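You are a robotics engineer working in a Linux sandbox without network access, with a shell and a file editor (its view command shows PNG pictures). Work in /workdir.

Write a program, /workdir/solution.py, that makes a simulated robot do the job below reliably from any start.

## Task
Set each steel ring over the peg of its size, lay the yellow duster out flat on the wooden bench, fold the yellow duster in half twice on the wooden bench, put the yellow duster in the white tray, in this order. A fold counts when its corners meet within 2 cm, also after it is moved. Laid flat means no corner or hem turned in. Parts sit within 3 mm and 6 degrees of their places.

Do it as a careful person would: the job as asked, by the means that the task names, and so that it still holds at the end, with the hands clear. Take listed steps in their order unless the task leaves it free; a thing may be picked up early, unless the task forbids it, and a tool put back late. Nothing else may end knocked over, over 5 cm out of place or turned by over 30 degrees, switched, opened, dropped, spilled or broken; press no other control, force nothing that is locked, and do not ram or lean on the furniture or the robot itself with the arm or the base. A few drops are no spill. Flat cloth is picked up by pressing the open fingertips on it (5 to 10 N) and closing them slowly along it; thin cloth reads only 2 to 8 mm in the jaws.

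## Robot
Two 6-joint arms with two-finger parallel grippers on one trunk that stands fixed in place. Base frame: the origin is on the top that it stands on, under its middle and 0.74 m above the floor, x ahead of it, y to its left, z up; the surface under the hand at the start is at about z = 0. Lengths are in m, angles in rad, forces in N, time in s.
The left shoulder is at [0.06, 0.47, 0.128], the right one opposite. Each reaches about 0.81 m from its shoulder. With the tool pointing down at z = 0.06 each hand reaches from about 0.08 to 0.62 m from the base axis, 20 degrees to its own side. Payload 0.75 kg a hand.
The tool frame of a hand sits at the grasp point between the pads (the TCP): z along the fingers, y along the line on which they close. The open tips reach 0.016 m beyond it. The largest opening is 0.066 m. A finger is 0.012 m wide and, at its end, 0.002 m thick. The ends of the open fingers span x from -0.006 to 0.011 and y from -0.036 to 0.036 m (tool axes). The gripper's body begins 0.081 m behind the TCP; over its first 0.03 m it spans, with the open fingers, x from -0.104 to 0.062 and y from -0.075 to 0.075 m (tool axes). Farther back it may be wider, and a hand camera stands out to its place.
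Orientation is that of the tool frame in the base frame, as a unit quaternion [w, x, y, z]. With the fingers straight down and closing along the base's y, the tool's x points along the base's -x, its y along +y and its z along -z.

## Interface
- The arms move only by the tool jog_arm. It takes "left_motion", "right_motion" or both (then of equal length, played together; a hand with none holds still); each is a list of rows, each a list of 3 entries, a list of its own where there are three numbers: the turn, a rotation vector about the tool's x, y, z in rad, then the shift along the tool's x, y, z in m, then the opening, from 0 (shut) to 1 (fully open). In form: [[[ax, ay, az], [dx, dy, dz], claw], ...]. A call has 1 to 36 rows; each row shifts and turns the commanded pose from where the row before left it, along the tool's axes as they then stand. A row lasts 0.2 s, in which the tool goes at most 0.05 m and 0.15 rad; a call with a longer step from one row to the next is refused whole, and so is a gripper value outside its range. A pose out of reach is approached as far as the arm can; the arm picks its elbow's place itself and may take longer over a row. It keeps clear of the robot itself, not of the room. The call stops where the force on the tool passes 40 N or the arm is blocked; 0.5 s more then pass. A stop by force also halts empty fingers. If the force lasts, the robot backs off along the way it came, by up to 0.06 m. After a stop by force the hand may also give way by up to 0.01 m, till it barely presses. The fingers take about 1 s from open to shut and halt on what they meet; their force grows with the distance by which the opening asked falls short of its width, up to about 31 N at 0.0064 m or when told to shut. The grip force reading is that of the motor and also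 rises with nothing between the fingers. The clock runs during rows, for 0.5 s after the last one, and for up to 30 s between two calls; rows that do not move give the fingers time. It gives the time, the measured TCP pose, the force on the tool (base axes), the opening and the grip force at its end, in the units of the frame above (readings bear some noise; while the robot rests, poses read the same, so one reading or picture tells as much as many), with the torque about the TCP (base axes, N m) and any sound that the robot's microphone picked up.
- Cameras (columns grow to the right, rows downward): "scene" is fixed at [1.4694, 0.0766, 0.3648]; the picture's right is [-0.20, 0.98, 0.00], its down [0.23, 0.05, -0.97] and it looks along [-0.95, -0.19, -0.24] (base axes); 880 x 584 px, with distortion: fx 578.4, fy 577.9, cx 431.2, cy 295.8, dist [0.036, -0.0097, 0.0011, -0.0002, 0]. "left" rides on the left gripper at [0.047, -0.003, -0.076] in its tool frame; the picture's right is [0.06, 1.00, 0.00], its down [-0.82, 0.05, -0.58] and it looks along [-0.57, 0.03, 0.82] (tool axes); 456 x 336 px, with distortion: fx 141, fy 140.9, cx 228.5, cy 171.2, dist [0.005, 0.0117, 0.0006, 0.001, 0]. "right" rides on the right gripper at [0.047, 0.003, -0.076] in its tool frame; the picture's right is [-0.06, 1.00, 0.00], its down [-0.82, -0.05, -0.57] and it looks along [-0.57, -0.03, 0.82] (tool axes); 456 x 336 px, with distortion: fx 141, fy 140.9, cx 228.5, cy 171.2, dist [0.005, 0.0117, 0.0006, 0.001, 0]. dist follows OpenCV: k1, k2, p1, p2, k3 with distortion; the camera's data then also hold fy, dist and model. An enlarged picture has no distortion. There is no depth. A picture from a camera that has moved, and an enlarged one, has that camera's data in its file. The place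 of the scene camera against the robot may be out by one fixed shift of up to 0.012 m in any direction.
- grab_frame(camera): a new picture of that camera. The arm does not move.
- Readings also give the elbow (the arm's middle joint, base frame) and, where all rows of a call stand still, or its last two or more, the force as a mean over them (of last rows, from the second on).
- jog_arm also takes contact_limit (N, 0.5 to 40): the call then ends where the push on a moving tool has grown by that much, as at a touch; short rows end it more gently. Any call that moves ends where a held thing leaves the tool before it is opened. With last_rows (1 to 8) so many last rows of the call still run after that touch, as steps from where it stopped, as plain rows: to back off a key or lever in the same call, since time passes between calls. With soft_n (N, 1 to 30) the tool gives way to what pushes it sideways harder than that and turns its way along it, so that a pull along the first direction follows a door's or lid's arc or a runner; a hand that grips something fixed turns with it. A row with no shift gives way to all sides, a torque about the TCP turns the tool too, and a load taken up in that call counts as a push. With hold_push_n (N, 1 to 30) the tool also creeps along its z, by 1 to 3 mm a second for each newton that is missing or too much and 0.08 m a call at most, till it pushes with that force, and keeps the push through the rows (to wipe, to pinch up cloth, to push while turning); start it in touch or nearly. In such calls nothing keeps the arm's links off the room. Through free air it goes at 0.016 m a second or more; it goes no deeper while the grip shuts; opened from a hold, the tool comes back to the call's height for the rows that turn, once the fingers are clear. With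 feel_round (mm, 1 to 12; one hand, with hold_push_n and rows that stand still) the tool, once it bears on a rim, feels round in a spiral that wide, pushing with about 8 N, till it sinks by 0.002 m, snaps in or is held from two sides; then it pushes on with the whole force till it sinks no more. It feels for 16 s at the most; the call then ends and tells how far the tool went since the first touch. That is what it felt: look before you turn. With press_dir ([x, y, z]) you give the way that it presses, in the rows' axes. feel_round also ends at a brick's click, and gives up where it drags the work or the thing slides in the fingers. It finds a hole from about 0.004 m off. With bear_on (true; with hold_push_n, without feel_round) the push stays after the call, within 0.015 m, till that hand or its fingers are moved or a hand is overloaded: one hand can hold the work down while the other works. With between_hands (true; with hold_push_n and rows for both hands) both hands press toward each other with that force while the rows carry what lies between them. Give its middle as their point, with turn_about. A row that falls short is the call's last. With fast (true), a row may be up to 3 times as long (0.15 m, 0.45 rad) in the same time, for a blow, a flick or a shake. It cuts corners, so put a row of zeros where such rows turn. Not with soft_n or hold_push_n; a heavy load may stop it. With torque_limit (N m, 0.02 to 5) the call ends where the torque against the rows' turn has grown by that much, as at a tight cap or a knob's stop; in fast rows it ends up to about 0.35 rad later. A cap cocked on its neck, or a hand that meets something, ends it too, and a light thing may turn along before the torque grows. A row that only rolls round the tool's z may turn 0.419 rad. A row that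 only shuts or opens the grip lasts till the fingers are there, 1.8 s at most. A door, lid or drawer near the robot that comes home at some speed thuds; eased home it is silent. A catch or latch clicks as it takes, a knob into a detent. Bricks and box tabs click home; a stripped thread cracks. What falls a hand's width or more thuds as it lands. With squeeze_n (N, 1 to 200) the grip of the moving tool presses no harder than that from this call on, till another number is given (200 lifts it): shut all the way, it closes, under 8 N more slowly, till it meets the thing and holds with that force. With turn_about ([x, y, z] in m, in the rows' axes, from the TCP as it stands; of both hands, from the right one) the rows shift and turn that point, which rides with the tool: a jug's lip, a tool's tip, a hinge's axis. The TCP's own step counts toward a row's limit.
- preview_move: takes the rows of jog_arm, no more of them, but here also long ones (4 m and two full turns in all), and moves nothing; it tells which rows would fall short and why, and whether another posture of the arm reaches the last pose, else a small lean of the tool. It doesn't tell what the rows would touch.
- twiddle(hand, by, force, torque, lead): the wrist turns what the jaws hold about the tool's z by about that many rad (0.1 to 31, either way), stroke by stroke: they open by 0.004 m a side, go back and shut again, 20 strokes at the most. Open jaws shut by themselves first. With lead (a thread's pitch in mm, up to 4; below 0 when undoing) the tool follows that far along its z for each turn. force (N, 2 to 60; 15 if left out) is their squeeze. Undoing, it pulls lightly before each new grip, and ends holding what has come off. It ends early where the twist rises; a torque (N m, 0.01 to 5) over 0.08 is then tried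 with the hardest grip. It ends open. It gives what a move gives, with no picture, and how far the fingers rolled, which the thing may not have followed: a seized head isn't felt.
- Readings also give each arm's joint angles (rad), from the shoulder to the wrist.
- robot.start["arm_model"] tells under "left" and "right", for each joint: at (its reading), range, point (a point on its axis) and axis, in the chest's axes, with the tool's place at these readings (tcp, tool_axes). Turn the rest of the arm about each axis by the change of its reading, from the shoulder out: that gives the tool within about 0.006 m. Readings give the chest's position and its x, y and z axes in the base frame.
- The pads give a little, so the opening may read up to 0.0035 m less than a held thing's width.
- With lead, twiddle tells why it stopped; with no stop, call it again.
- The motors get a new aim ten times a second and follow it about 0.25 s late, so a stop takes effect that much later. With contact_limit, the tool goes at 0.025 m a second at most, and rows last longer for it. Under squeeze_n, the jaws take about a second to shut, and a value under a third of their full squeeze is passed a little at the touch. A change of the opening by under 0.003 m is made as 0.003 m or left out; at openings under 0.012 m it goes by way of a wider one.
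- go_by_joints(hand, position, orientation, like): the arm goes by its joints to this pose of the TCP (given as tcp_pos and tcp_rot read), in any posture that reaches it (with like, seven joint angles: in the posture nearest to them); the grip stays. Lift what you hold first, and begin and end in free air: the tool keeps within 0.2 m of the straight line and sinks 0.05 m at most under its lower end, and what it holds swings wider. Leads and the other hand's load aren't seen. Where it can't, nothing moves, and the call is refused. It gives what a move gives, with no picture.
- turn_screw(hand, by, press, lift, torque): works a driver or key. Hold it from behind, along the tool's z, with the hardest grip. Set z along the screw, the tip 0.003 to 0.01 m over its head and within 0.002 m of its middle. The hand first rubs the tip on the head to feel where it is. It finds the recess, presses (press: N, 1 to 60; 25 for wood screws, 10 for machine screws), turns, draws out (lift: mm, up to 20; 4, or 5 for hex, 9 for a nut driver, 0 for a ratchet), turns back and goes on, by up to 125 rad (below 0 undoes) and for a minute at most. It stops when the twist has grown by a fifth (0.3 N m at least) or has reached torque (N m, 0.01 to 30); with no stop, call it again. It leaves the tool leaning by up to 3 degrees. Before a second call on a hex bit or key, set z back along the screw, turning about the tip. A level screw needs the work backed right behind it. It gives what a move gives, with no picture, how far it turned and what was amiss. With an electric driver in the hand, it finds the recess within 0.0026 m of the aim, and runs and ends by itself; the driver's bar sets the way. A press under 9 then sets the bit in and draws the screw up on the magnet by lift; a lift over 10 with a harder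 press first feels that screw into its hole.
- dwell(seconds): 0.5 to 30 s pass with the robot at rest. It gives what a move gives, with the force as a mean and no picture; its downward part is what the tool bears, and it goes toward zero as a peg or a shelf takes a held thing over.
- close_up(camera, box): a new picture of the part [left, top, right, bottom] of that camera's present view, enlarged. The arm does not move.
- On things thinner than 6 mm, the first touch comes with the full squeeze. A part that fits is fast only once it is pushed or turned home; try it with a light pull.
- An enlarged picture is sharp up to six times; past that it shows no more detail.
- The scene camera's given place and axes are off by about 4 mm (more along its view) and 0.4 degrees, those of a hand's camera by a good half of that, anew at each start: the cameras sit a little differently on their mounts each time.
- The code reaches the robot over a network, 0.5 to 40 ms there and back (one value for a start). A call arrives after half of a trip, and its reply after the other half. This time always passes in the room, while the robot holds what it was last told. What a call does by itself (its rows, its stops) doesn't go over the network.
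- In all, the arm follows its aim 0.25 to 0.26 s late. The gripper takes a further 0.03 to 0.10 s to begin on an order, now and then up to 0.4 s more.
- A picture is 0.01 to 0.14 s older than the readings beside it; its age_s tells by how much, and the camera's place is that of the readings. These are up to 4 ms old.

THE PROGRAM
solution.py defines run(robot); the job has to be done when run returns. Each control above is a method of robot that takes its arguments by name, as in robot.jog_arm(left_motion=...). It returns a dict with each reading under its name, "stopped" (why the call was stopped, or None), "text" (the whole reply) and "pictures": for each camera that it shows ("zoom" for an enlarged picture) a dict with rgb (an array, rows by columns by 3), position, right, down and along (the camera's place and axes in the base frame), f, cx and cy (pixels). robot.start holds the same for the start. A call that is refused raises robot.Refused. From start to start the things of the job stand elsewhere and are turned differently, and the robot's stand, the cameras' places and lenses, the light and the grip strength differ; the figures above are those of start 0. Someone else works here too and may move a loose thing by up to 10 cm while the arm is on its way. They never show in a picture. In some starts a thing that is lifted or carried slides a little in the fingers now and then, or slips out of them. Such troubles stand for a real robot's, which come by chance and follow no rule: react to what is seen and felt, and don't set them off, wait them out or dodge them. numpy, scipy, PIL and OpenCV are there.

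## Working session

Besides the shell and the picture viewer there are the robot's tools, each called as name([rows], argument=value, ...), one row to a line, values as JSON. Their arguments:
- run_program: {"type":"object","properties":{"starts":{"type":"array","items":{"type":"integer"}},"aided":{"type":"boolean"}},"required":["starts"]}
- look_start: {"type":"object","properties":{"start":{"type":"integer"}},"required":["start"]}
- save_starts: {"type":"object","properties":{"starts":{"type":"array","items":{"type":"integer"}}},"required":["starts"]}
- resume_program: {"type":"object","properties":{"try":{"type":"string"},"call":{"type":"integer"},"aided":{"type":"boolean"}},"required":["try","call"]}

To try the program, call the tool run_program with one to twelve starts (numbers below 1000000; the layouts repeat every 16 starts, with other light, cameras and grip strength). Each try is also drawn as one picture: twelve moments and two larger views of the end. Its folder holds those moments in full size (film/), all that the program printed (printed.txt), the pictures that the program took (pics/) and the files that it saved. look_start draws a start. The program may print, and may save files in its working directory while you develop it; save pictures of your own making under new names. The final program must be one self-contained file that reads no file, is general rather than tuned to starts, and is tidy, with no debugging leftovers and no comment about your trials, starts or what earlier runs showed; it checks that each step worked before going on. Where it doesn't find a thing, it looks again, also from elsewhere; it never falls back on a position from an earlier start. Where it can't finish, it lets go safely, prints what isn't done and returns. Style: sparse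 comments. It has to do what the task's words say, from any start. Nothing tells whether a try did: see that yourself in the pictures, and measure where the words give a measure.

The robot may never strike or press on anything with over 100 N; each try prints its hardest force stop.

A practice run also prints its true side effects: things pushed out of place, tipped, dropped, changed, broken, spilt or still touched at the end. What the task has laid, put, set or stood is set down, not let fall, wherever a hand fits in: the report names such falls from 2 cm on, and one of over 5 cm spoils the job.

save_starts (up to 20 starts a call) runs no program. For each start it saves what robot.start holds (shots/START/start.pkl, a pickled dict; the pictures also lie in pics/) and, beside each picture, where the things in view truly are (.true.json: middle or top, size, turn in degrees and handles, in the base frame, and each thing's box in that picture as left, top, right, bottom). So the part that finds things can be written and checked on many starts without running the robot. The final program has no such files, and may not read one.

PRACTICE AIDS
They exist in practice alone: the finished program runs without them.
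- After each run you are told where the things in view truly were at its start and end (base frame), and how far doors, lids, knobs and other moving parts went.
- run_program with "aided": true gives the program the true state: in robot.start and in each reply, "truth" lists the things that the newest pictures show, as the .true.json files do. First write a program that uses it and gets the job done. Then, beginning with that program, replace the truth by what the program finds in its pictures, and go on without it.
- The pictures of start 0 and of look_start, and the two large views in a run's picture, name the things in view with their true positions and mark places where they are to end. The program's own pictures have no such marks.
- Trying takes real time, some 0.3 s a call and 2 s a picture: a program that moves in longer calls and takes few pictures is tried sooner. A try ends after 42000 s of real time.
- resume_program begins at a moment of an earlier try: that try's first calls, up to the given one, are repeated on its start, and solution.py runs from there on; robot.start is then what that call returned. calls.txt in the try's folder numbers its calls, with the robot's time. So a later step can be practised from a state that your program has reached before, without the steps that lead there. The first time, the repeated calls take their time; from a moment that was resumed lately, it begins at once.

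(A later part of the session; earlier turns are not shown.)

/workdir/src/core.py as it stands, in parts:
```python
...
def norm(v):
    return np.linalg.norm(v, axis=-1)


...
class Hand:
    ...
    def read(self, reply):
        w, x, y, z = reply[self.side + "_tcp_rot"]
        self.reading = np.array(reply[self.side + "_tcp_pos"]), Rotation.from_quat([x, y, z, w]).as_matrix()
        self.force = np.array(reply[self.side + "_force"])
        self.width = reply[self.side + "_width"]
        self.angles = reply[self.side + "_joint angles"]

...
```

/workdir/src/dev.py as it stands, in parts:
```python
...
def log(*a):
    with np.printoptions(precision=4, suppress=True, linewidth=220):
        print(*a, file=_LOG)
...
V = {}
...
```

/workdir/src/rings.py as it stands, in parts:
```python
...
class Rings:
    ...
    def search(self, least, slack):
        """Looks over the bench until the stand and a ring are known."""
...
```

View /tmp/a.png

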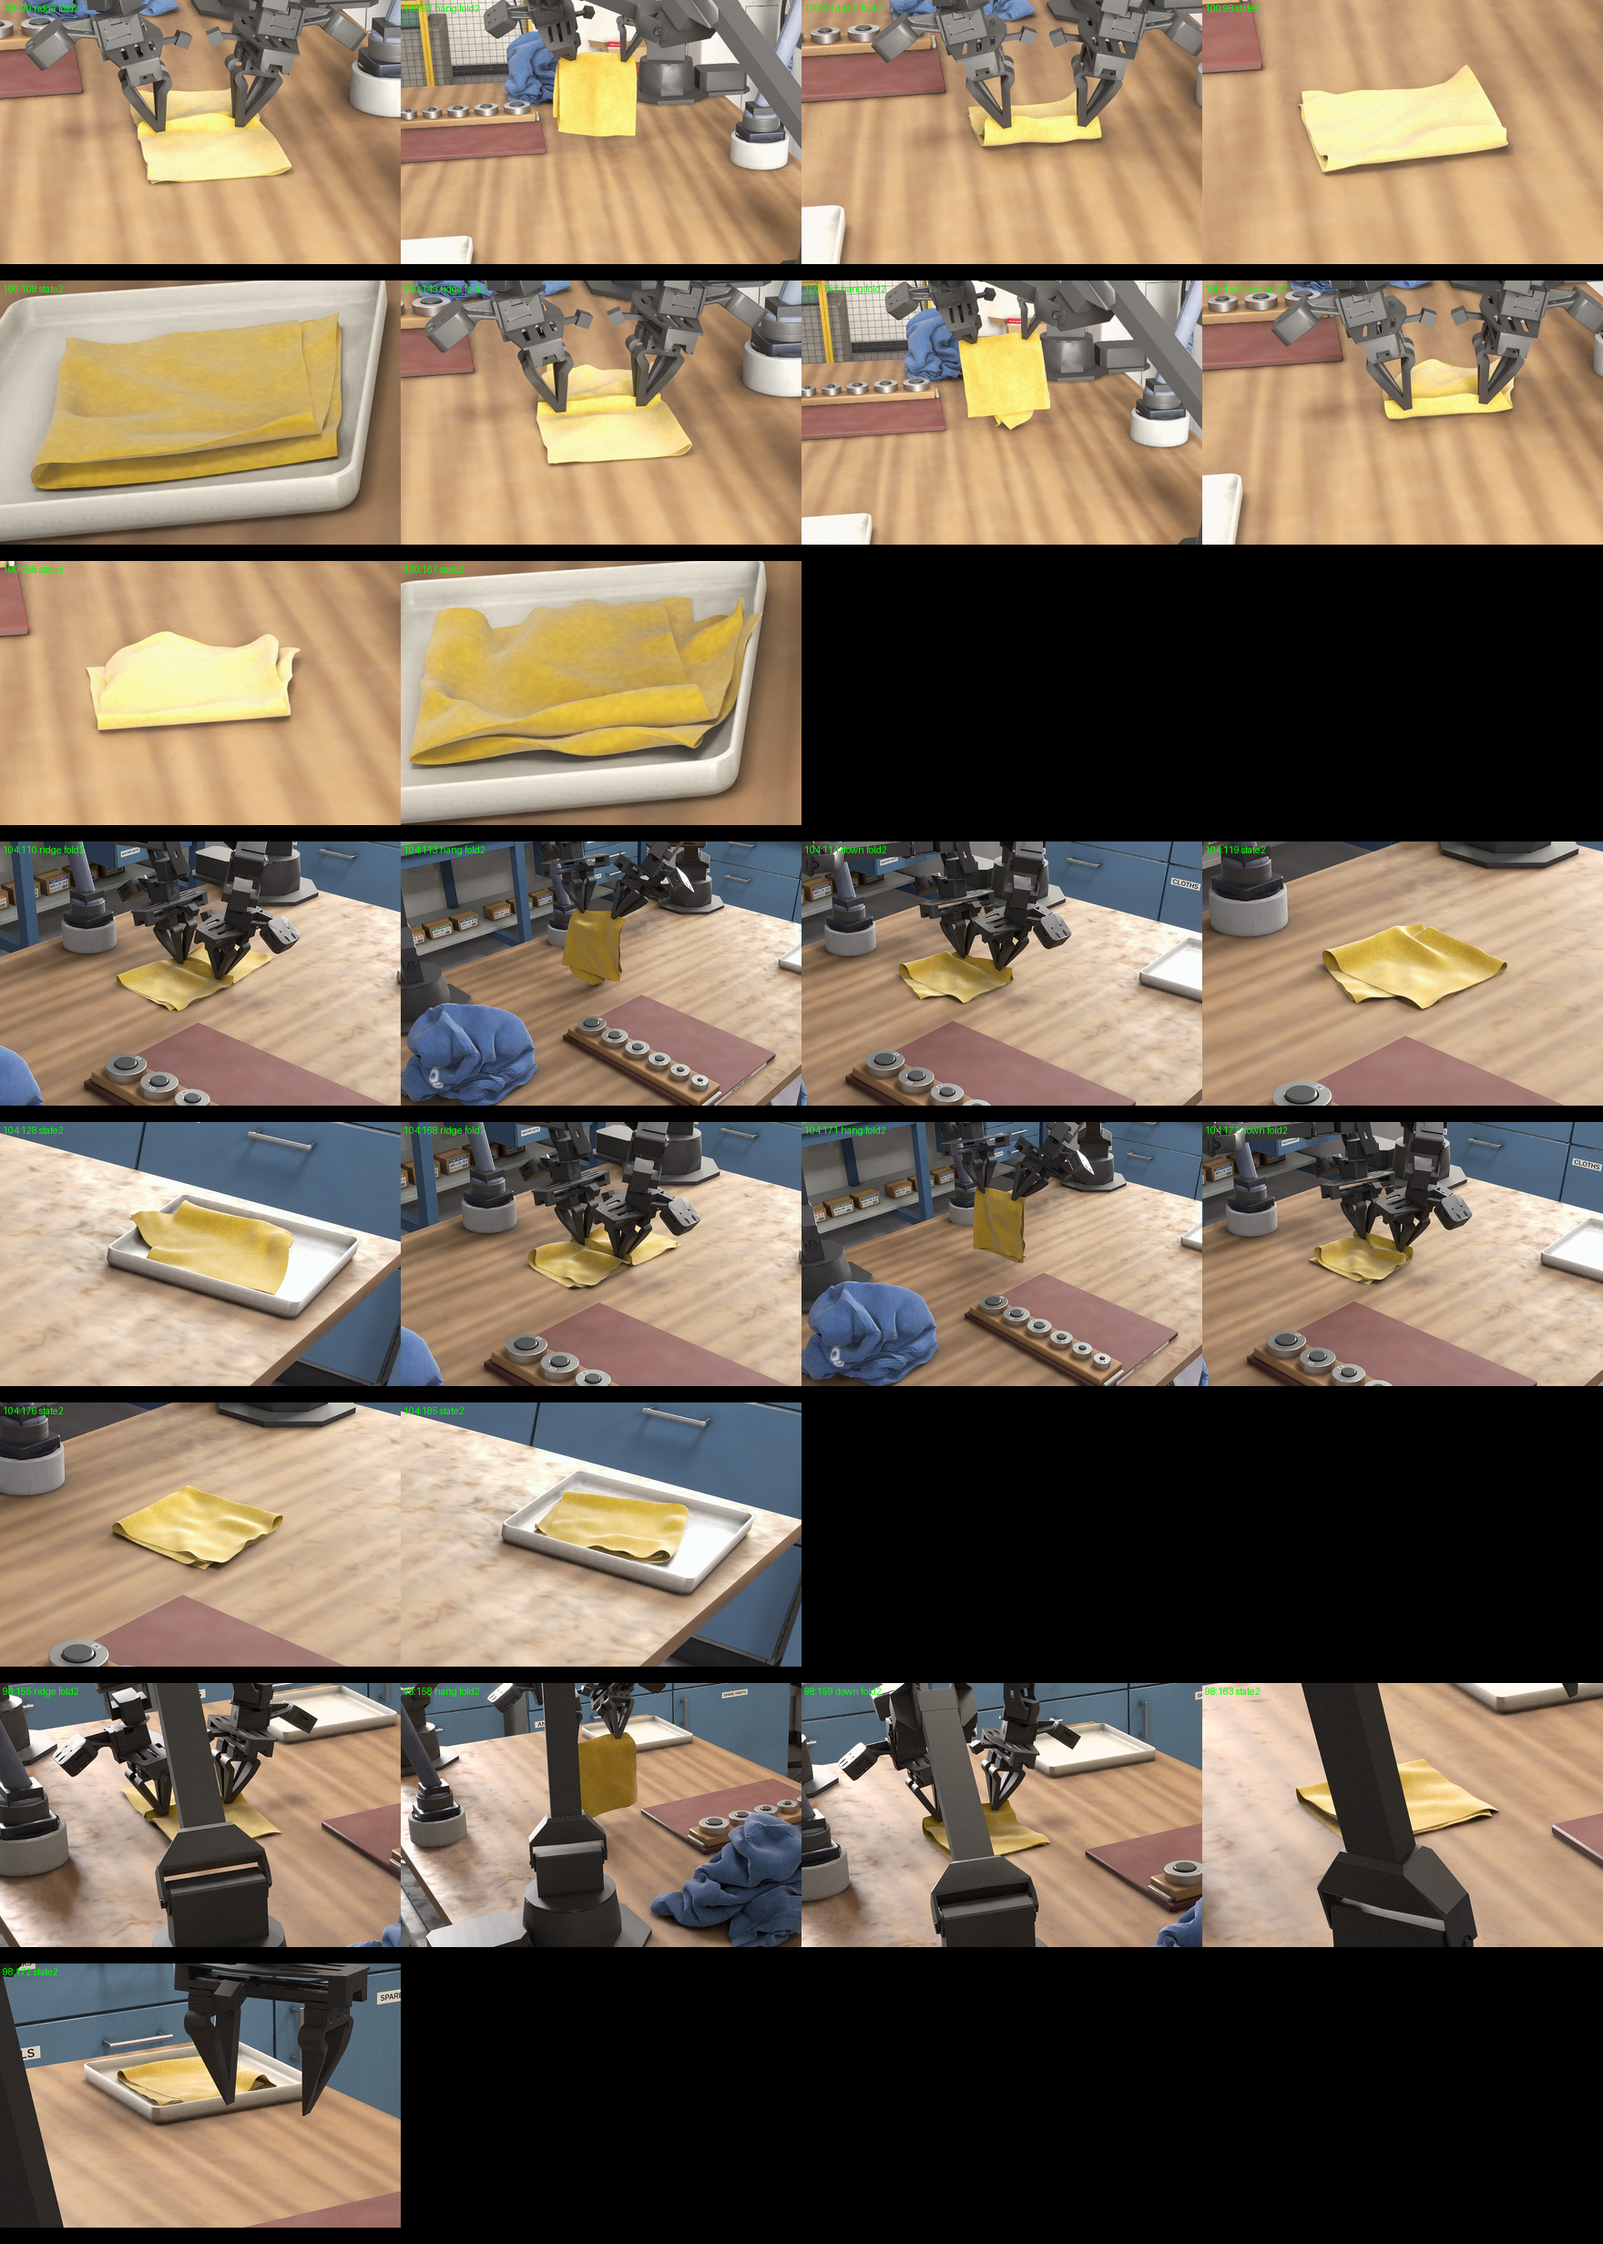

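```bash
cd /workdir; ls runs | sed 's/_start.*//' | uniq -c | tr '\n' ' '; ls runs | grep -v '^[0-9]*_start[0-9]*$' | head; cat src/core.py
```

```text
      1 002       3 003       2 004       6 005       5 006      12 007      12 008       1 009      12 010       1 012       1 013       1 014       1 015      12 016       1 017       1 019       1 020       1 021      12 022      12 023       1 024      12 025      12 026 from contextlib import contextmanager, suppress
from itertools import permutations

import cv2
import numpy as np
from scipy.ndimage import gaussian_filter1d, maximum_filter
from scipy.optimize import least_squares
from scipy.spatial.transform import Rotation

UP = np.array([0.0, 0.0, 1.0])
DOWN = np.diag([-1.0, 1.0, -1.0])
TIP = 0.016
JAW = 0.066
TILT, ROLL, BOTH = (1, 0), (0, 1), (1, 1)
UPPER_ARM, FOREARM, WRIST = 0.306, 0.3, 0.2
# Expected errors of an arm: six joint offsets, its base's shift, its camera's turn and shift.
ARM_ERRORS = np.r_[[0.011] * 3, [0.035] * 3, [0.004] * 3, [0.005] * 3, [0.002] * 3]
# How far each joint rests from its command: by its load, and to either side by its friction.
SAG = np.array([0.0, 0.018, 0.003, 0.0, 0.004, 0.002])
PLAY = np.array([0.007, 0.022, 0.025, 0.02, 0.014, 0.013])


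class Trouble(Exception):
    """A step could not be done."""


def turn(vector):
    return Rotation.from_rotvec(vector).as_matrix()


def turn_of(matrix):
    return Rotation.from_matrix(matrix).as_rotvec()


def norm(v):
    return np.linalg.norm(v, axis=-1)


def unit(v):
    return v / np.maximum(norm(v), 1e-9)[..., None]


def limited(v, length):
    return v * length / max(length, norm(v))


def wrap(angle):
    return (angle + np.pi) % (2 * np.pi) - np.pi


def heading(v):
    return np.arctan2(v[1], v[0])


def level(angle):
    return np.array([np.cos(angle), np.sin(angle), 0.0])


def at(point, z):
    return np.array([point[0], point[1], z])


def moved(pose, shift):
    return np.r_[pose[:3] + shift, pose[3:]]


def axes_of(pose):
    """Tool axes of a pose [x, y, z, yaw, tilt, roll]; tilt points the fingers ahead."""
    return Rotation.from_euler("ZYX", [pose[3], -pose[4], pose[5]]).as_matrix() @ DOWN


def eye(distance, angle=0.09):
    """A point in the hand camera's clear view, in tool axes."""
    return np.array([0.047 - distance * np.sin(angle), 0.0, distance * np.cos(angle) - 0.076])


class Hand:
    """One arm. Poses are true ones; `errors` ties them to what the motors read."""

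    def __init__(self, side, start):
        self.side = side
        self.sign = 1 if side == "left" else -1
        self.shoulder = np.array(start["chest position"]) + start["arm_model"][side]["point"][1]
        self.errors = np.zeros(len(ARM_ERRORS))
        self.read(start)
        self.sent = self.reading
        self.home = [*self.angles[:6], 0.0]
        self.adrift = False
        self.grip = 1.0
        self.lens = start["pictures"][side]
        pos, rot = self.reading
        axes = np.c_[self.lens["right"], self.lens["down"], self.lens["along"]]
        self.mount = (self.lens["position"] - pos) @ rot, Rotation.from_matrix(rot.T @ axes).as_matrix()

    def read(self, reply):
        w, x, y, z = reply[self.side + "_tcp_rot"]
        self.reading = np.array(reply[self.side + "_tcp_pos"]), Rotation.from_quat([x, y, z, w]).as_matrix()
        self.force = np.array(reply[self.side + "_force"])
        self.width = reply[self.side + "_width"]
        self.angles = reply[self.side + "_joint angles"]

    def joints(self, pos, rot):
        """Points and axes of the six joints."""
        wrist = pos - WRIST * rot[:, 2]
        span = wrist - self.shoulder
        side = level(heading(span) + np.pi / 2)
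        lift = np.arccos(min(1.0, (UPPER_ARM ** 2 + span @ span - FOREARM ** 2) / (2 * UPPER_ARM * norm(span))))
        elbow = self.shoulder + UPPER_ARM * turn(-lift * side) @ unit(span)
        fore = unit(wrist - elbow)
        return (np.array([self.shoulder, self.shoulder, elbow, wrist, wrist, wrist]),
                np.array([UP, side, side, fore, unit(np.cross(fore, rot[:, 2])), rot[:, 2]]))

    def true(self, pos, rot):
        points, axes = self.joints(pos, rot)
        shifted = pos
        for point, axis, offset in zip(points[::-1], axes[::-1], self.errors[5::-1]):
            swing = turn(axis * offset)
            shifted, rot = point + swing @ (shifted - point), swing @ rot
        return shifted + self.errors[6:9], rot

    def as_read(self, pose):
        wanted = axes_of(pose)
        pos, rot = pose[:3], wanted
        for _ in range(3):
            true_pos, true_rot = self.true(pos, rot)
            pos, rot = pos + pose[:3] - true_pos, wanted @ true_rot.T @ rot
        return pos, rot

    def pose_of(self, reading):
        pos, rot = self.true(*reading)
        yaw, pitch, roll = Rotation.from_matrix(rot @ DOWN).as_euler("ZYX")
        return np.r_[pos, self.bearing(pos) + wrap(yaw - self.bearing(pos)), -pitch, roll]

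    @property
    def now(self):
        return self.pose_of(self.reading)

    @property
    def aim(self):
        return self.pose_of(self.sent)

    @property
    def tips(self):
        pos, rot = self.true(*self.reading)
        return pos + TIP * rot[:, 2]

    @property
    def rest(self):
        return self.pose(np.array([0.3, 0.33 * self.sign, 0.23]))

    def camera(self, reading):
        pos, rot = self.true(*reading)
        return pos + rot @ (self.mount[0] + self.errors[12:]), rot @ turn(self.errors[9:12]) @ self.mount[1]

    def bearing(self, point):
        return heading(np.asarray(point)[:2] - self.shoulder[:2])

    def reaches(self, pose, spare=0.012):
        pos, rot = self.as_read(pose)
        points, axes = self.joints(pos, rot)
        return (norm(points[3] - self.shoulder) < UPPER_ARM + FOREARM - spare
                and points[2, 2] - self.shoulder[2] > 0.048 + spare
                and axes[3] @ axes[5] > np.cos(2.19 - 6 * spare))

    def pose(self, point, yaw=None, tilt=0.0, spot=(0.0, 0.0, 0.0), spare=0.012, roll=0.0, give=TILT):
        """A pose with the tool's spot at the point, which gives in tilt or roll as far as the reach needs."""
        bearing = self.bearing(point)
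        yaw = bearing if yaw is None else bearing + wrap(yaw - bearing)
        way = unit(level(bearing - yaw)[:2] * give)
        for extra in np.arange(0, 1.3, 0.04):
            pose = np.r_[point, yaw, np.array([tilt, roll]) + extra * way]
            pose[:3] -= axes_of(pose) @ spot
            if self.reaches(pose, spare):
                return pose
        raise Trouble(f"the {self.side} hand does not reach {np.round(point, 2)}")

    def rates(self, pose):
        """Change of the pose with each joint."""
        points, axes = self.joints(*self.as_read(pose))
        angles = np.c_[UP, -level(pose[3] + np.pi / 2), -axes_of(pose)[:, 0]]
        return np.r_[np.cross(axes, pose[:3] - points).T, np.linalg.solve(angles, axes.T)]

    def row(self, pose, grip):
        """The row from the commanded pose to this one, drawn in where it lies beyond the arm's length."""
        last_pos, last_rot = self.sent
        pos, rot = self.as_read(pose)
        span = pos - WRIST * rot[:, 2] - self.shoulder
        furthest = np.sqrt(max(0.01, (UPPER_ARM + FOREARM - 0.0015) ** 2 - span[2] ** 2))
        pos = pos - max(0.0, norm(span[:2]) - furthest) * level(heading(span))
        swing, step = limited(turn_of(last_rot.T @ rot), 0.149), limited((pos - last_pos) @ last_rot, 0.0495)
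        self.sent, self.grip = (last_pos + last_rot @ step, last_rot @ turn(swing)), float(grip)
        return [swing.tolist(), step.tolist(), self.grip]


class Body:
    """Moves the hands, keeps track of their commanded poses and takes their pictures."""

    def __init__(self, robot):
        self.robot = robot
        self.left = Hand("left", robot.start)
        self.right = Hand("right", robot.start)
        self.hands = (self.left, self.right)

    def other(self, hand):
        return self.right if hand is self.left else self.left

    def note(self, reply):
        for hand in self.hands:
            hand.read(reply)
        return reply

    def play(self, tracks, **options):
        """Runs {hand: [(pose, grip), ...]}, a row an entry. False if it did not run as asked."""
        for first in range(0, len(next(iter(tracks.values()))), 36):
            rows = {hand.side + "_motion": [hand.row(*step) for step in track[first:first + 36]]
                    for hand, track in tracks.items()}
            try:
                reply = self.note(self.robot.jog_arm(**rows, **options))
            except self.robot.Refused as refusal:
                for hand in tracks:
                    hand.sent, hand.adrift = hand.reading, True
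                raise Trouble(f"a move was refused: {refusal}") from None
            dev_note(self, reply, rows, options)  # dev
            if reply["stopped"] or "out of reach" in reply["text"]:
                lost = [hand for hand in tracks if reply["stopped"] or norm((hand.now - hand.aim)[:3]) > 0.03]
                for hand in tracks:
                    hand.adrift = True
                    hand.sent = hand.reading if hand in lost else hand.sent
                if lost:
                    return False
        return True

    def anchor(self, hand, pose, like):
        """Goes by the joints, which also makes the arm's commanded pose known again after a stop."""
        pos, rot = hand.as_read(pose)
        orientation = np.roll(Rotation.from_matrix(rot).as_quat(), 1).tolist()
        with suppress(self.robot.Refused):
            reply = self.note(self.robot.go_by_joints(hand=hand.side, position=pos.tolist(), orientation=orientation, like=like))
            hand.sent, hand.adrift = (pos, rot), False
            dev_note(self, reply)  # dev

    def move(self, goals, speed=0.22, grip=None, hold=0, **options):
        """Moves {hand: pose or list of poses} together on straight legs."""
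        paths = {hand: np.vstack([hand.aim, poses]) for hand, poses in goals.items()}
        tracks = {hand: [] for hand in goals}
        for leg in range(1, len(next(iter(paths.values())))):
            steps = [path[leg] - path[leg - 1] for path in paths.values()]
            rows = int(max(max(norm(step[:3]) / (0.2 * speed), norm(step[3:]) / 0.125) for step in steps)) + 1
            for hand, path in paths.items():
                opening = hand.grip if grip is None else min(1.0, grip / JAW)
                tracks[hand] += [(pose, opening) for pose in np.linspace(path[leg - 1], path[leg], rows + 1)[1:]]
        return self.play({hand: track + track[-1:] * hold for hand, track in tracks.items()}, **options)

    def shift(self, hand, shift, **options):
        return self.move({hand: moved(hand.aim, shift)}, **options)

    def rise(self, hand, z):
        """Goes straight up until the readings show the height."""
        for _ in range(3):
            if hand.now[2] < z:
                self.shift(hand, (z + 0.015 - hand.now[2]) * UP, speed=0.1)

    def travel(self, goals, height=0.09, **options):
        """Goes to {hand: pose} at no less than the height, and makes up for a stop on the way."""
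        def raised(pose):
            return moved(pose, max(0.0, height - pose[2]) * UP)

        for _ in range(3):
            for hand in goals:
                if abs(hand.angles[4]) > 2.3 or hand.angles[5] < 0:
                    log('UNWIND', hand.side, hand.angles)  # dev
                    self.anchor(hand, hand.pose(at(hand.shoulder + 0.4 * level(hand.bearing(hand.now)), 0.24)), hand.home)
            legs = {hand: [raised(hand.aim), raised(goal), goal] for hand, goal in goals.items()}
            self.move(legs, **options)
            if all(norm((hand.now - goal)[:3]) < 0.03 for hand, goal in goals.items()):
                for hand, goal in goals.items():
                    if hand.adrift and goal[2] > 0.085:
                        self.anchor(hand, goal, hand.angles)
                return
            for hand in goals:
                hand.sent, hand.adrift = hand.reading, True
        raise Trouble("an arm is held up")

    def alone(self, hand, goal, height, **options):
        """Travels with one hand while the other gets out of the way."""
        other = self.other(hand)
        if other.sign * other.aim[1] > 0.3:
            self.travel({hand: goal}, height, **options)
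        elif hand.width < hand.grip * JAW + 0.005:
            self.travel({other: other.rest, hand: goal}, height, **options)
        else:
            self.travel({other: other.rest})
            self.travel({hand: goal}, height, **options)

    def ease(self, goals, tolerance, **options):
        """Comes down on {hand: pose} with each joint's friction taken up the way that a further descent needs."""
        leads, backs = {}, {}
        for hand, goal in goals.items():
            rates = hand.rates(goal)
            sinking = np.linalg.solve(rates, [0, 0, -1, 0, 0, 0])
            ways = np.where(sinking < -0.1, -1.0, 1.0)
            leads[hand] = rates @ (ways * PLAY - SAG)
            backs[hand] = -rates @ (2.4 * ways * PLAY + 0.006 * sinking)
        for _ in range(3):
            self.move({hand: [goal + leads[hand] + share * backs[hand] for share in (1.2, 0.25)]
                       for hand, goal in goals.items()}, speed=0.14, **options)
            self.move({hand: goal + hand.aim - hand.now for hand, goal in goals.items()}, speed=0.05)
            leads = {hand: hand.aim - hand.now for hand in goals}
            for hand, goal in goals.items(): log('   ease', (hand.now - goal) * 1000)  # dev
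            if all(norm((hand.now - goal)[:3] * [1, 1, 0.3]) < tolerance for hand, goal in goals.items()):
                return True
        return False

    def picture(self, hand, point, zoom):
        """An enlarged picture from the hand's camera, centred on the point as far as it can be."""
        pos, rot = hand.camera(hand.reading)
        local = (point - pos) @ rot
        size = np.array(hand.lens["rgb"].shape[1::-1])
        middle = hand.lens["f"] * local[:2] / max(local[2], 0.01) + [hand.lens["cx"], hand.lens["cy"]]
        corner = np.clip(middle - size / zoom / 2, 0, size - size / zoom)
        box = np.r_[corner, corner + size / zoom].astype(int).tolist()
        reply = self.robot.close_up(camera=hand.side, box=box)
        dev_pic(reply, hand.side, box, self)  # dev
        return View(reply["pictures"]["zoom"], hand)
```

```bash
cd /workdir; cat > exp/ridge3.py <<'E'
import re,sys,numpy as np
np.set_printoptions(linewidth=200)
for d in sys.argv[1:]:
    L=open(d+'/log.txt').read().split('\n'); V={}
    for i,l in enumerate(L):
        if l.startswith('V '): V=eval(l[2:])
        if l.startswith('DUSTER'): last=np.array(eval(re.search(r'own (\[\[.*?\]\])',l)[1]))
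        if l.startswith('RIDGE fold2'):
            m=re.match(r'RIDGE (\w+) (\w+) along (\[.*?\]) across (\[.*?\]) gap (\d+) M (.*)',l); al,ac=np.array(eval(m[3])),np.array(eval(m[4]))
            if m[2]=='before': b=(al,ac,m[6]); continue
            o=np.lexsort((last[:,2],np.sign(ac)))
            P=[re.search(r'off (\[.*?\]) roll (\S+) tilt (\S+) F (\S+) w (\S+)',x).groups() for x in L[i:i+14] if x.startswith('PINCH')]
            print(d.split('start')[-1],'o',V['open2'],V['push'],'z',last[o,2],'al',b[0][o],'d',(al-b[0])[o],'ac',b[1][o],'d',(ac-b[1])[o],' | '.join(f'{p[1]} F{p[3]} w{p[4]}' for p in P), b[2])
E
python3 exp/ridge3.py runs/026_start* runs/025_start* 2>&1 | cut -c1-250; python3 exp/util.py 6 300 'up fold2#\d+#left' runs/026_start*
```

```text
100 o 0.05 8.5 z [2 3 1 5] al [74 74 71 75] d [-2 -2  1  0] ac [-135 -149  147  152] d [ 24  20 -16 -20] 0/0 F9.9 w3.0 | -8/0 F9.1 w6.2 [0.35, 0.09, 0.03] [-0.15, 0.03, 0.0]
100 o 0.05 6.5 z [ 7 10  1  4] al [71 70 69 74] d [-17 -23   3   5] ac [-140 -144  145  154] d [ 15   6 -18 -20] -1/0 F7.3 w1.8 | -5/0 F7.8 w3.0 [0.24, 0.04, 0.08] [-0.15, 0.07, 0.04]
101 o 0.05 6.5 z [10 16  4  6] al [67 67 69 74] d [  2  22 -10 -10] ac [-143 -150  149  134] d [ 15  42 -21 -24] -2/0 F8.0 w2.6 | -2/0 F8.2 w2.2 [0.15, 0.03, 0.01] [-0.35, 0.05, -0.01]
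103 o 0.046 6.5 z [1 3 1 7] al [56 77 74 78] d [ 0  5  3 -1] ac [-135 -147  146  145] d [ 10  23 -13 -16] -2/0 F7.9 w2.1 | -1/0 F7.7 w1.6 [0.24, 0.07, 0.01] [-0.21, 0.07, -0.03]
103 o 0.05 8.5 z [1 6 1 1] al [74 80 77 72] d [ -8 -12  -1  -1] ac [-147 -146  147  150] d [ 18  24 -16 -16] -3/0 F10.0 w2.8 | -1/0 F9.6 w2.5 [0.38, 0.08, 0.06] [-0.31, 0.09, 0.03]
104 o 0.046 8.5 z [1 1 1 1] al [74 70 72 73] d [ -2  -9 -19 -17] ac [-154 -152  146  138] d [ 18   8 -10 -15] -4/0 F9.5 w2.0 | -6/0 F10.3 w2.6 [0.4, 0.07, 0.01] [-0.4, 0.1, -0.03]
104 o 0.046 8.5 z [ 8  9  1 10] al [67 72 70 66] d [-3  9  5  2] ac [-151 -149  142  136] d [ 18  35 -20 -21] -2/0 F9.5 w2.9 | -1/0 F9.8 w2.4 [0.28, 0.02, -0.02] [-0.22, 0.08, 0.05]
105 o 0.046 6.5 z [1 5 1 1] al [66 67 71 69] d [-2 -2 -1  0] ac [-148 -136  147  149] d [ 18  20 -19 -20] -6/0 F8.7 w2.7 | -2/0 F8.6 w7.4 [0.3, 0.0, 0.02] [-0.28, 0.08, 0.05]
106 o 0.046 8.5 z [1 6 2 7] al [60 78 66 73] d [ -7   0 -19 -15] ac [-135 -152  146  137] d [  6  20  -8 -17] -5/0 F10.0 w2.0 | -6/0 F10.0 w2.0 [0.19, 0.02, -0.01] [-0.01, 0.02, 0.08]
109 o 0.046 8.5 z [1 2 1 1] al [72 75 67 68] d [-23  -2  -4  -5] ac [-144 -145  153  144] d [ -4  15 -14 -16] -4/0 F8.8 w2.0 | -3/0 F11.7 w2.6 [0.3, 0.06, 0.04] [-0.4, 0.06, -0.02]
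96 o 0.046 6.5 z [4 5 1 9] al [70 75 65 70] d [ 2  2  8 10] ac [-142 -150  151  142] d [ 14  20 -18 -23] -2/0 F9.6 w2.5 | -4/0 F10.5 w2.0 [0.25, 0.03, 0.05] [-0.21, 0.05, 0.01]
97 o 0.046 6.5 z [4 6 1 1] al [71 76 73 73] d [-21  -7   1   1] ac [-152 -142  147  142] d [  1  15 -18 -18] -1/0 F7.7 w2.1 | -4/0 F9.1 w2.3 [0.28, 0.06, 0.08] [-0.14, 0.07, 0.04]
97 o 0.05 6.5 z [1 3 1 2] al [60 75 72 70] d [-17   0   0   0] ac [-130 -146  137  150] d [ -6  18 -13 -12] -2/0 F8.6 w1.8 | -7/0 F8.0 w1.8 [0.32, 0.03, 0.05] [-0.29, 0.06, -0.01]
98 o 0.046 8.5 z [1 1 1 2] al [82 78 69 65] d [-3 -5  7  6] ac [-151 -148  149  137] d [ 16  13 -18 -12] 3/0 F9.1 w2.2 | -3/0 F9.3 w2.8 [0.23, 0.05, 0.04] [-0.37, -0.02, -0.04]
99 o 0.05 8.5 z [1 8 1 6] al [76 50 64 59] d [-6 -4 11 16] ac [-143 -151  138  149] d [  8  17 -28 -25] -7/0 F10.0 w3.1 | -10/0 F9.5 w1.7 [0.41, 0.02, 0.01] [-0.34, 0.08, 0.02]
99 o 0.046 8.5 z [3 4 1 5] al [64 63 62 68] d [23  6  3  2] ac [-147 -150  142  139] d [ 38  17 -17 -18] -5/0 F9.4 w2.7 | -5/0 F9.4 w2.0 [0.33, 0.02, 0.05] [-0.23, 0.05, 0.03]
80 o 0.052 6.5 z [ 1  1  1 15] al [66 50 58 63] d [  1   0  -9 -11] ac [-147 -129  144  134] d [ 18  14 -17 -19] 4/0 F7.1 w8.8 | -4/0 F7.8 w1.8 [0.09, 0.03, -0.01] [-0.08, 0.09, 0.09]
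80 o 0.052 6.5 z [ 3 16  1  7] al [61 51 59 45] d [-6 -5  6  7] ac [-157 -123  121  157] d [ 19  20 -19 -21] -2/0 F9.2 w9.8 | -11/0 F7.5 w2.4 [0.26, 0.05, 0.0] [-0.21, 0.06, 0.03]
85 o 0.066 9.5 z [ 5 13  1  1] al [64 66 77 76] d [-11  -1   1   6] ac [-138 -145  149  138] d [ 16  28 -24 -32] -4/0 F11.5 w2.2 | 3/0 F9.9 w3.4 [0.13, 0.04, 0.02] [-0.4, 0.06, -0.03]
87 o 0.066 6.5 z [ 2  4  7 14] al [86 85 68 71] d [5 9 8 8] ac [-126 -146  140  150] d [ 31  36 -29 -33] 4/0 F8.3 w2.7 | -6/0 F7.3 w9.3 [0.18, 0.04, 0.02] [-0.31, 0.1, 0.02]
93 o 0.066 9.5 z [1 8 1 2] al [61 56 59 53] d [ -8 -12   4   5] ac [-115 -149  139  160] d [ 17  25 -29 -20] -3/0 F11.0 w8.3 | -4/0 F11.6 w2.2 [0.33, 0.07, 0.02] [-0.6, 0.07, -0.04]
```

View /tmp/a.png

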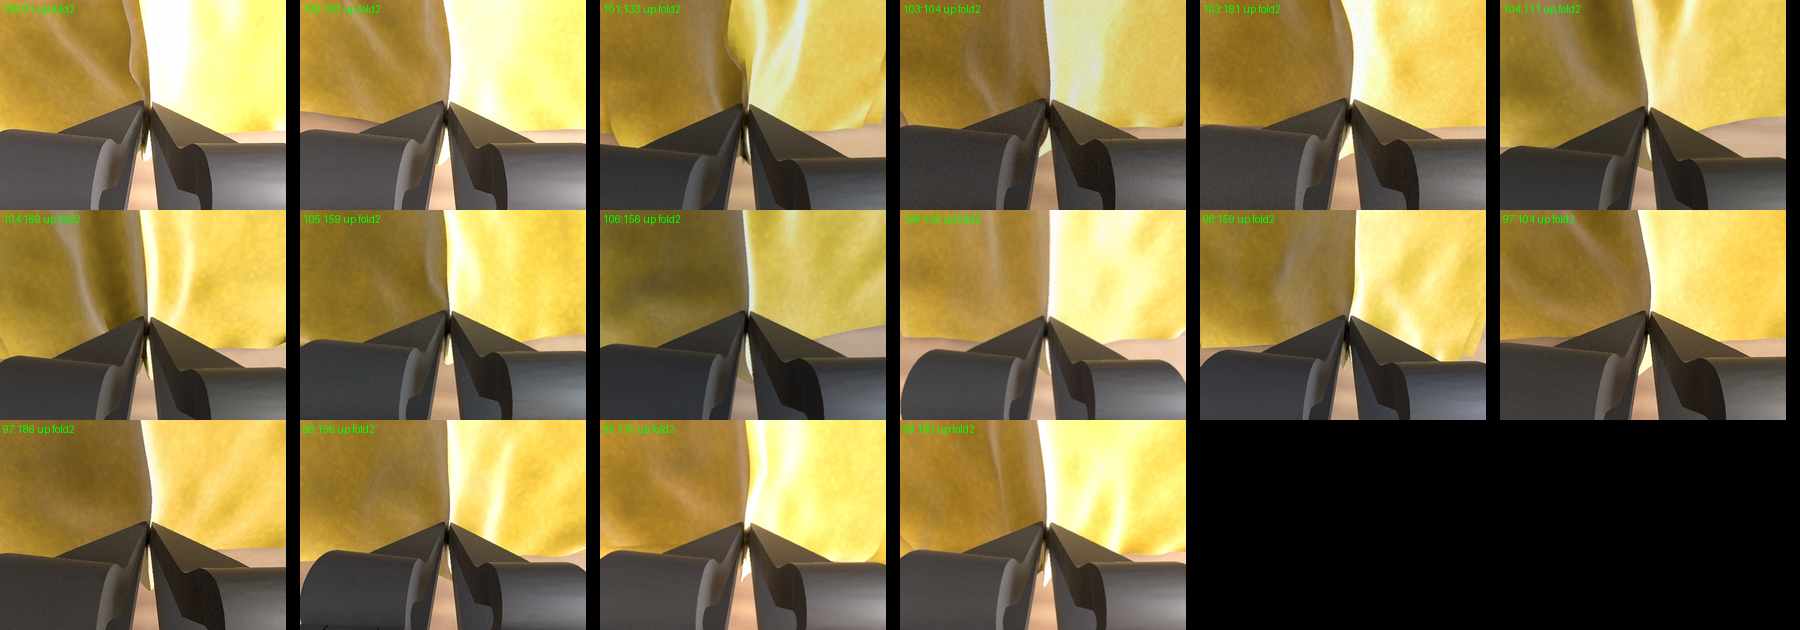

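```bash
cd /workdir; cat > exp/tamp.py <<'E'
import re,sys,numpy as np
for d in sys.argv[1:]:
    L=open(d+'/log.txt').read().split('\n'); V={}; out=[]
    for i,l in enumerate(L):
        if l.startswith('V '): V=eval(l[2:]); out.append(f"\n   tamp {V['tamp']} {[int(x*1000) for x in V['tamps']]}:")
        if l.startswith('DUSTER'): last=np.array(eval(re.search(r'own (\[\[.*?\]\])',l)[1])); pend=None
        if l.startswith('TAMP'):
            k=int(l.split()[2]); z=int(l.split()[4])
            nxt=next((m for m in L[i:] if m.startswith('DUSTER sheet')),None)
            if nxt: 
                n=np.array(eval(re.search(r'own (\[\[.*?\]\])',nxt)[1]))
                out.append(f"o{k} {last[k,2]}>{z}>{n[k,2]} m{np.linalg.norm((n-last)[k,:2]):.0f} |")
    print(d.split('start')[-1],' '.join(out))
E
python3 exp/tamp.py runs/026_start*; python3 exp/util.py 8 230 'inspect0#' runs/026_start100 runs/026_start97 runs/026_start103
```

```text
100 
   tamp 0.05 [56, 61, 66]: o0 1>0>1 m13 | o3 9>0>7 m19 | 
   tamp 0.05 [58, 63]: o0 11>8>4 m8 | o3 9>0>8 m16 | o0 11>0>1 m8 | o1 9>0>4 m4 |
101 
   tamp 0.08 [58, 63]: o0 10>1>3 m9 | o3 7>0>5 m17 | o1 13>7>17 m15 | o1 1>0>1 m11 | o2 4>0>2 m15 | 
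   tamp 0.05 [61]: o1 18>17>17 m3 | o3 15>2>4 m2 |
102 
   tamp 0.08 [61]: o0 14>0>9 m10 | o1 12>0>9 m12 | o3 1>1>1 m4 | o0 1>0>1 m1 | o3 1>7>7 m16 | o0 1>1>1 m1 | o3 5>22>22 m23 | o3 22>0>19 m22 | o3 16>0>13 m3 | o2 9>10>10 m12 |
103 
   tamp 0.08 [56, 61, 66]: o3 11>6>10 m22 | o2 1>0>1 m11 | o1 9>0>6 m14 | 
   tamp 0.05 [58, 63]: o1 7>1>5 m35 | o2 2>1>1 m44 | o0 2>0>4 m14 | o3 11>0>9 m11 |
104 
   tamp 0.08 [58, 63]: o0 16>10>10 m11 | o3 7>8>9 m9 | o3 9>8>9 m5 | o1 11>0>10 m14 | o2 4>0>1 m4 | o1 1>0>1 m20 | o0 10>0>2 m6 |
105 
   tamp 0.05 [61]: o3 1>17>14 m35 | o2 1>5>2 m12 | o3 1>1>1 m5 | o1 6>8>8 m6 | o1 5>8>8 m3 | o0 10>0>4 m3 | o1 8>8>8 m1 | o2 18>0>4 m4 | o2 4>0>2 m4 | o3 1>0>1 m3 |
106 
   tamp 0.08 [61]: o0 26>6>10 m10 | o3 1>0>1 m3 | o1 11>0>9 m9 | o2 1>0>1 m2 | o2 2>0>2 m4 | o1 1>1>1 m5 | o3 1>1>1 m4 | o1 1>0>1 m2 | o3 15>0>17 m9 | o0 10>0>4 m0 | o3 17>0>17 m2 | o1 11>0>11 m8 | o2 16>0>9 m16 | o1 1>0>1 m2 |
109 
   tamp 0.08 [56, 61, 66]: o2 7>0>2 m14 | o3 8>8>9 m9 | o3 9>8>9 m9 | o1 1>0>1 m13 | o0 1>0>1 m10 | 
   tamp 0.08 [58, 63]: o3 20>19>5 m13 | o0 8>1>1 m9 | o3 15>14>4 m9 | o0 5>1>1 m7 |
96 
   tamp 0.05 [56, 61, 66]: o0 1>0>1 m17 | o1 1>1>1 m1 | o3 1>0>1 m5 | o1 1>1>1 m1 | o0 1>0>1 m9 | o1 1>1>1 m9 | o3 8>9>9 m9 | o3 6>0>4 m23 | o2 1>0>1 m10 |
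97 
   tamp 0.05 [58, 63]: o0 1>0>1 m8 | o3 7>0>9 m14 | o1 1>0>1 m4 | 
   tamp 0.08 [61]: o0 2>2>2 m9 | o1 25>13>21 m13 | o0 4>4>3 m5 | o1 16>24>19 m2 | o3 11>0>10 m14 | o2 12>0>5 m2 |
98 
   tamp 0.05 [58, 63]: o2 8>15>8 m43 | o1 30>30>30 m6 | o1 30>1>17 m49 | o3 10>0>8 m7 | o0 11>0>6 m12 | o1 1>1>1 m0 | o2 7>0>4 m12 | o1 10>7>15 m13 | o1 15>0>17 m6 | o3 11>0>9 m12 | o0 1>0>1 m4 | 
   tamp 0.08 [61]: o3 6>0>6 m6 | o2 15>0>7 m8 | o1 13>0>16 m7 |
99 
   tamp 0.05 [61]: o2 12>0>9 m3 | o3 4>0>1 m5 | o1 9>0>7 m3 | 
   tamp 0.08 [56, 61, 66]: o1 14>1>1 m77 | o0 8>0>2 m12 | o3 11>0>5 m18 |
```

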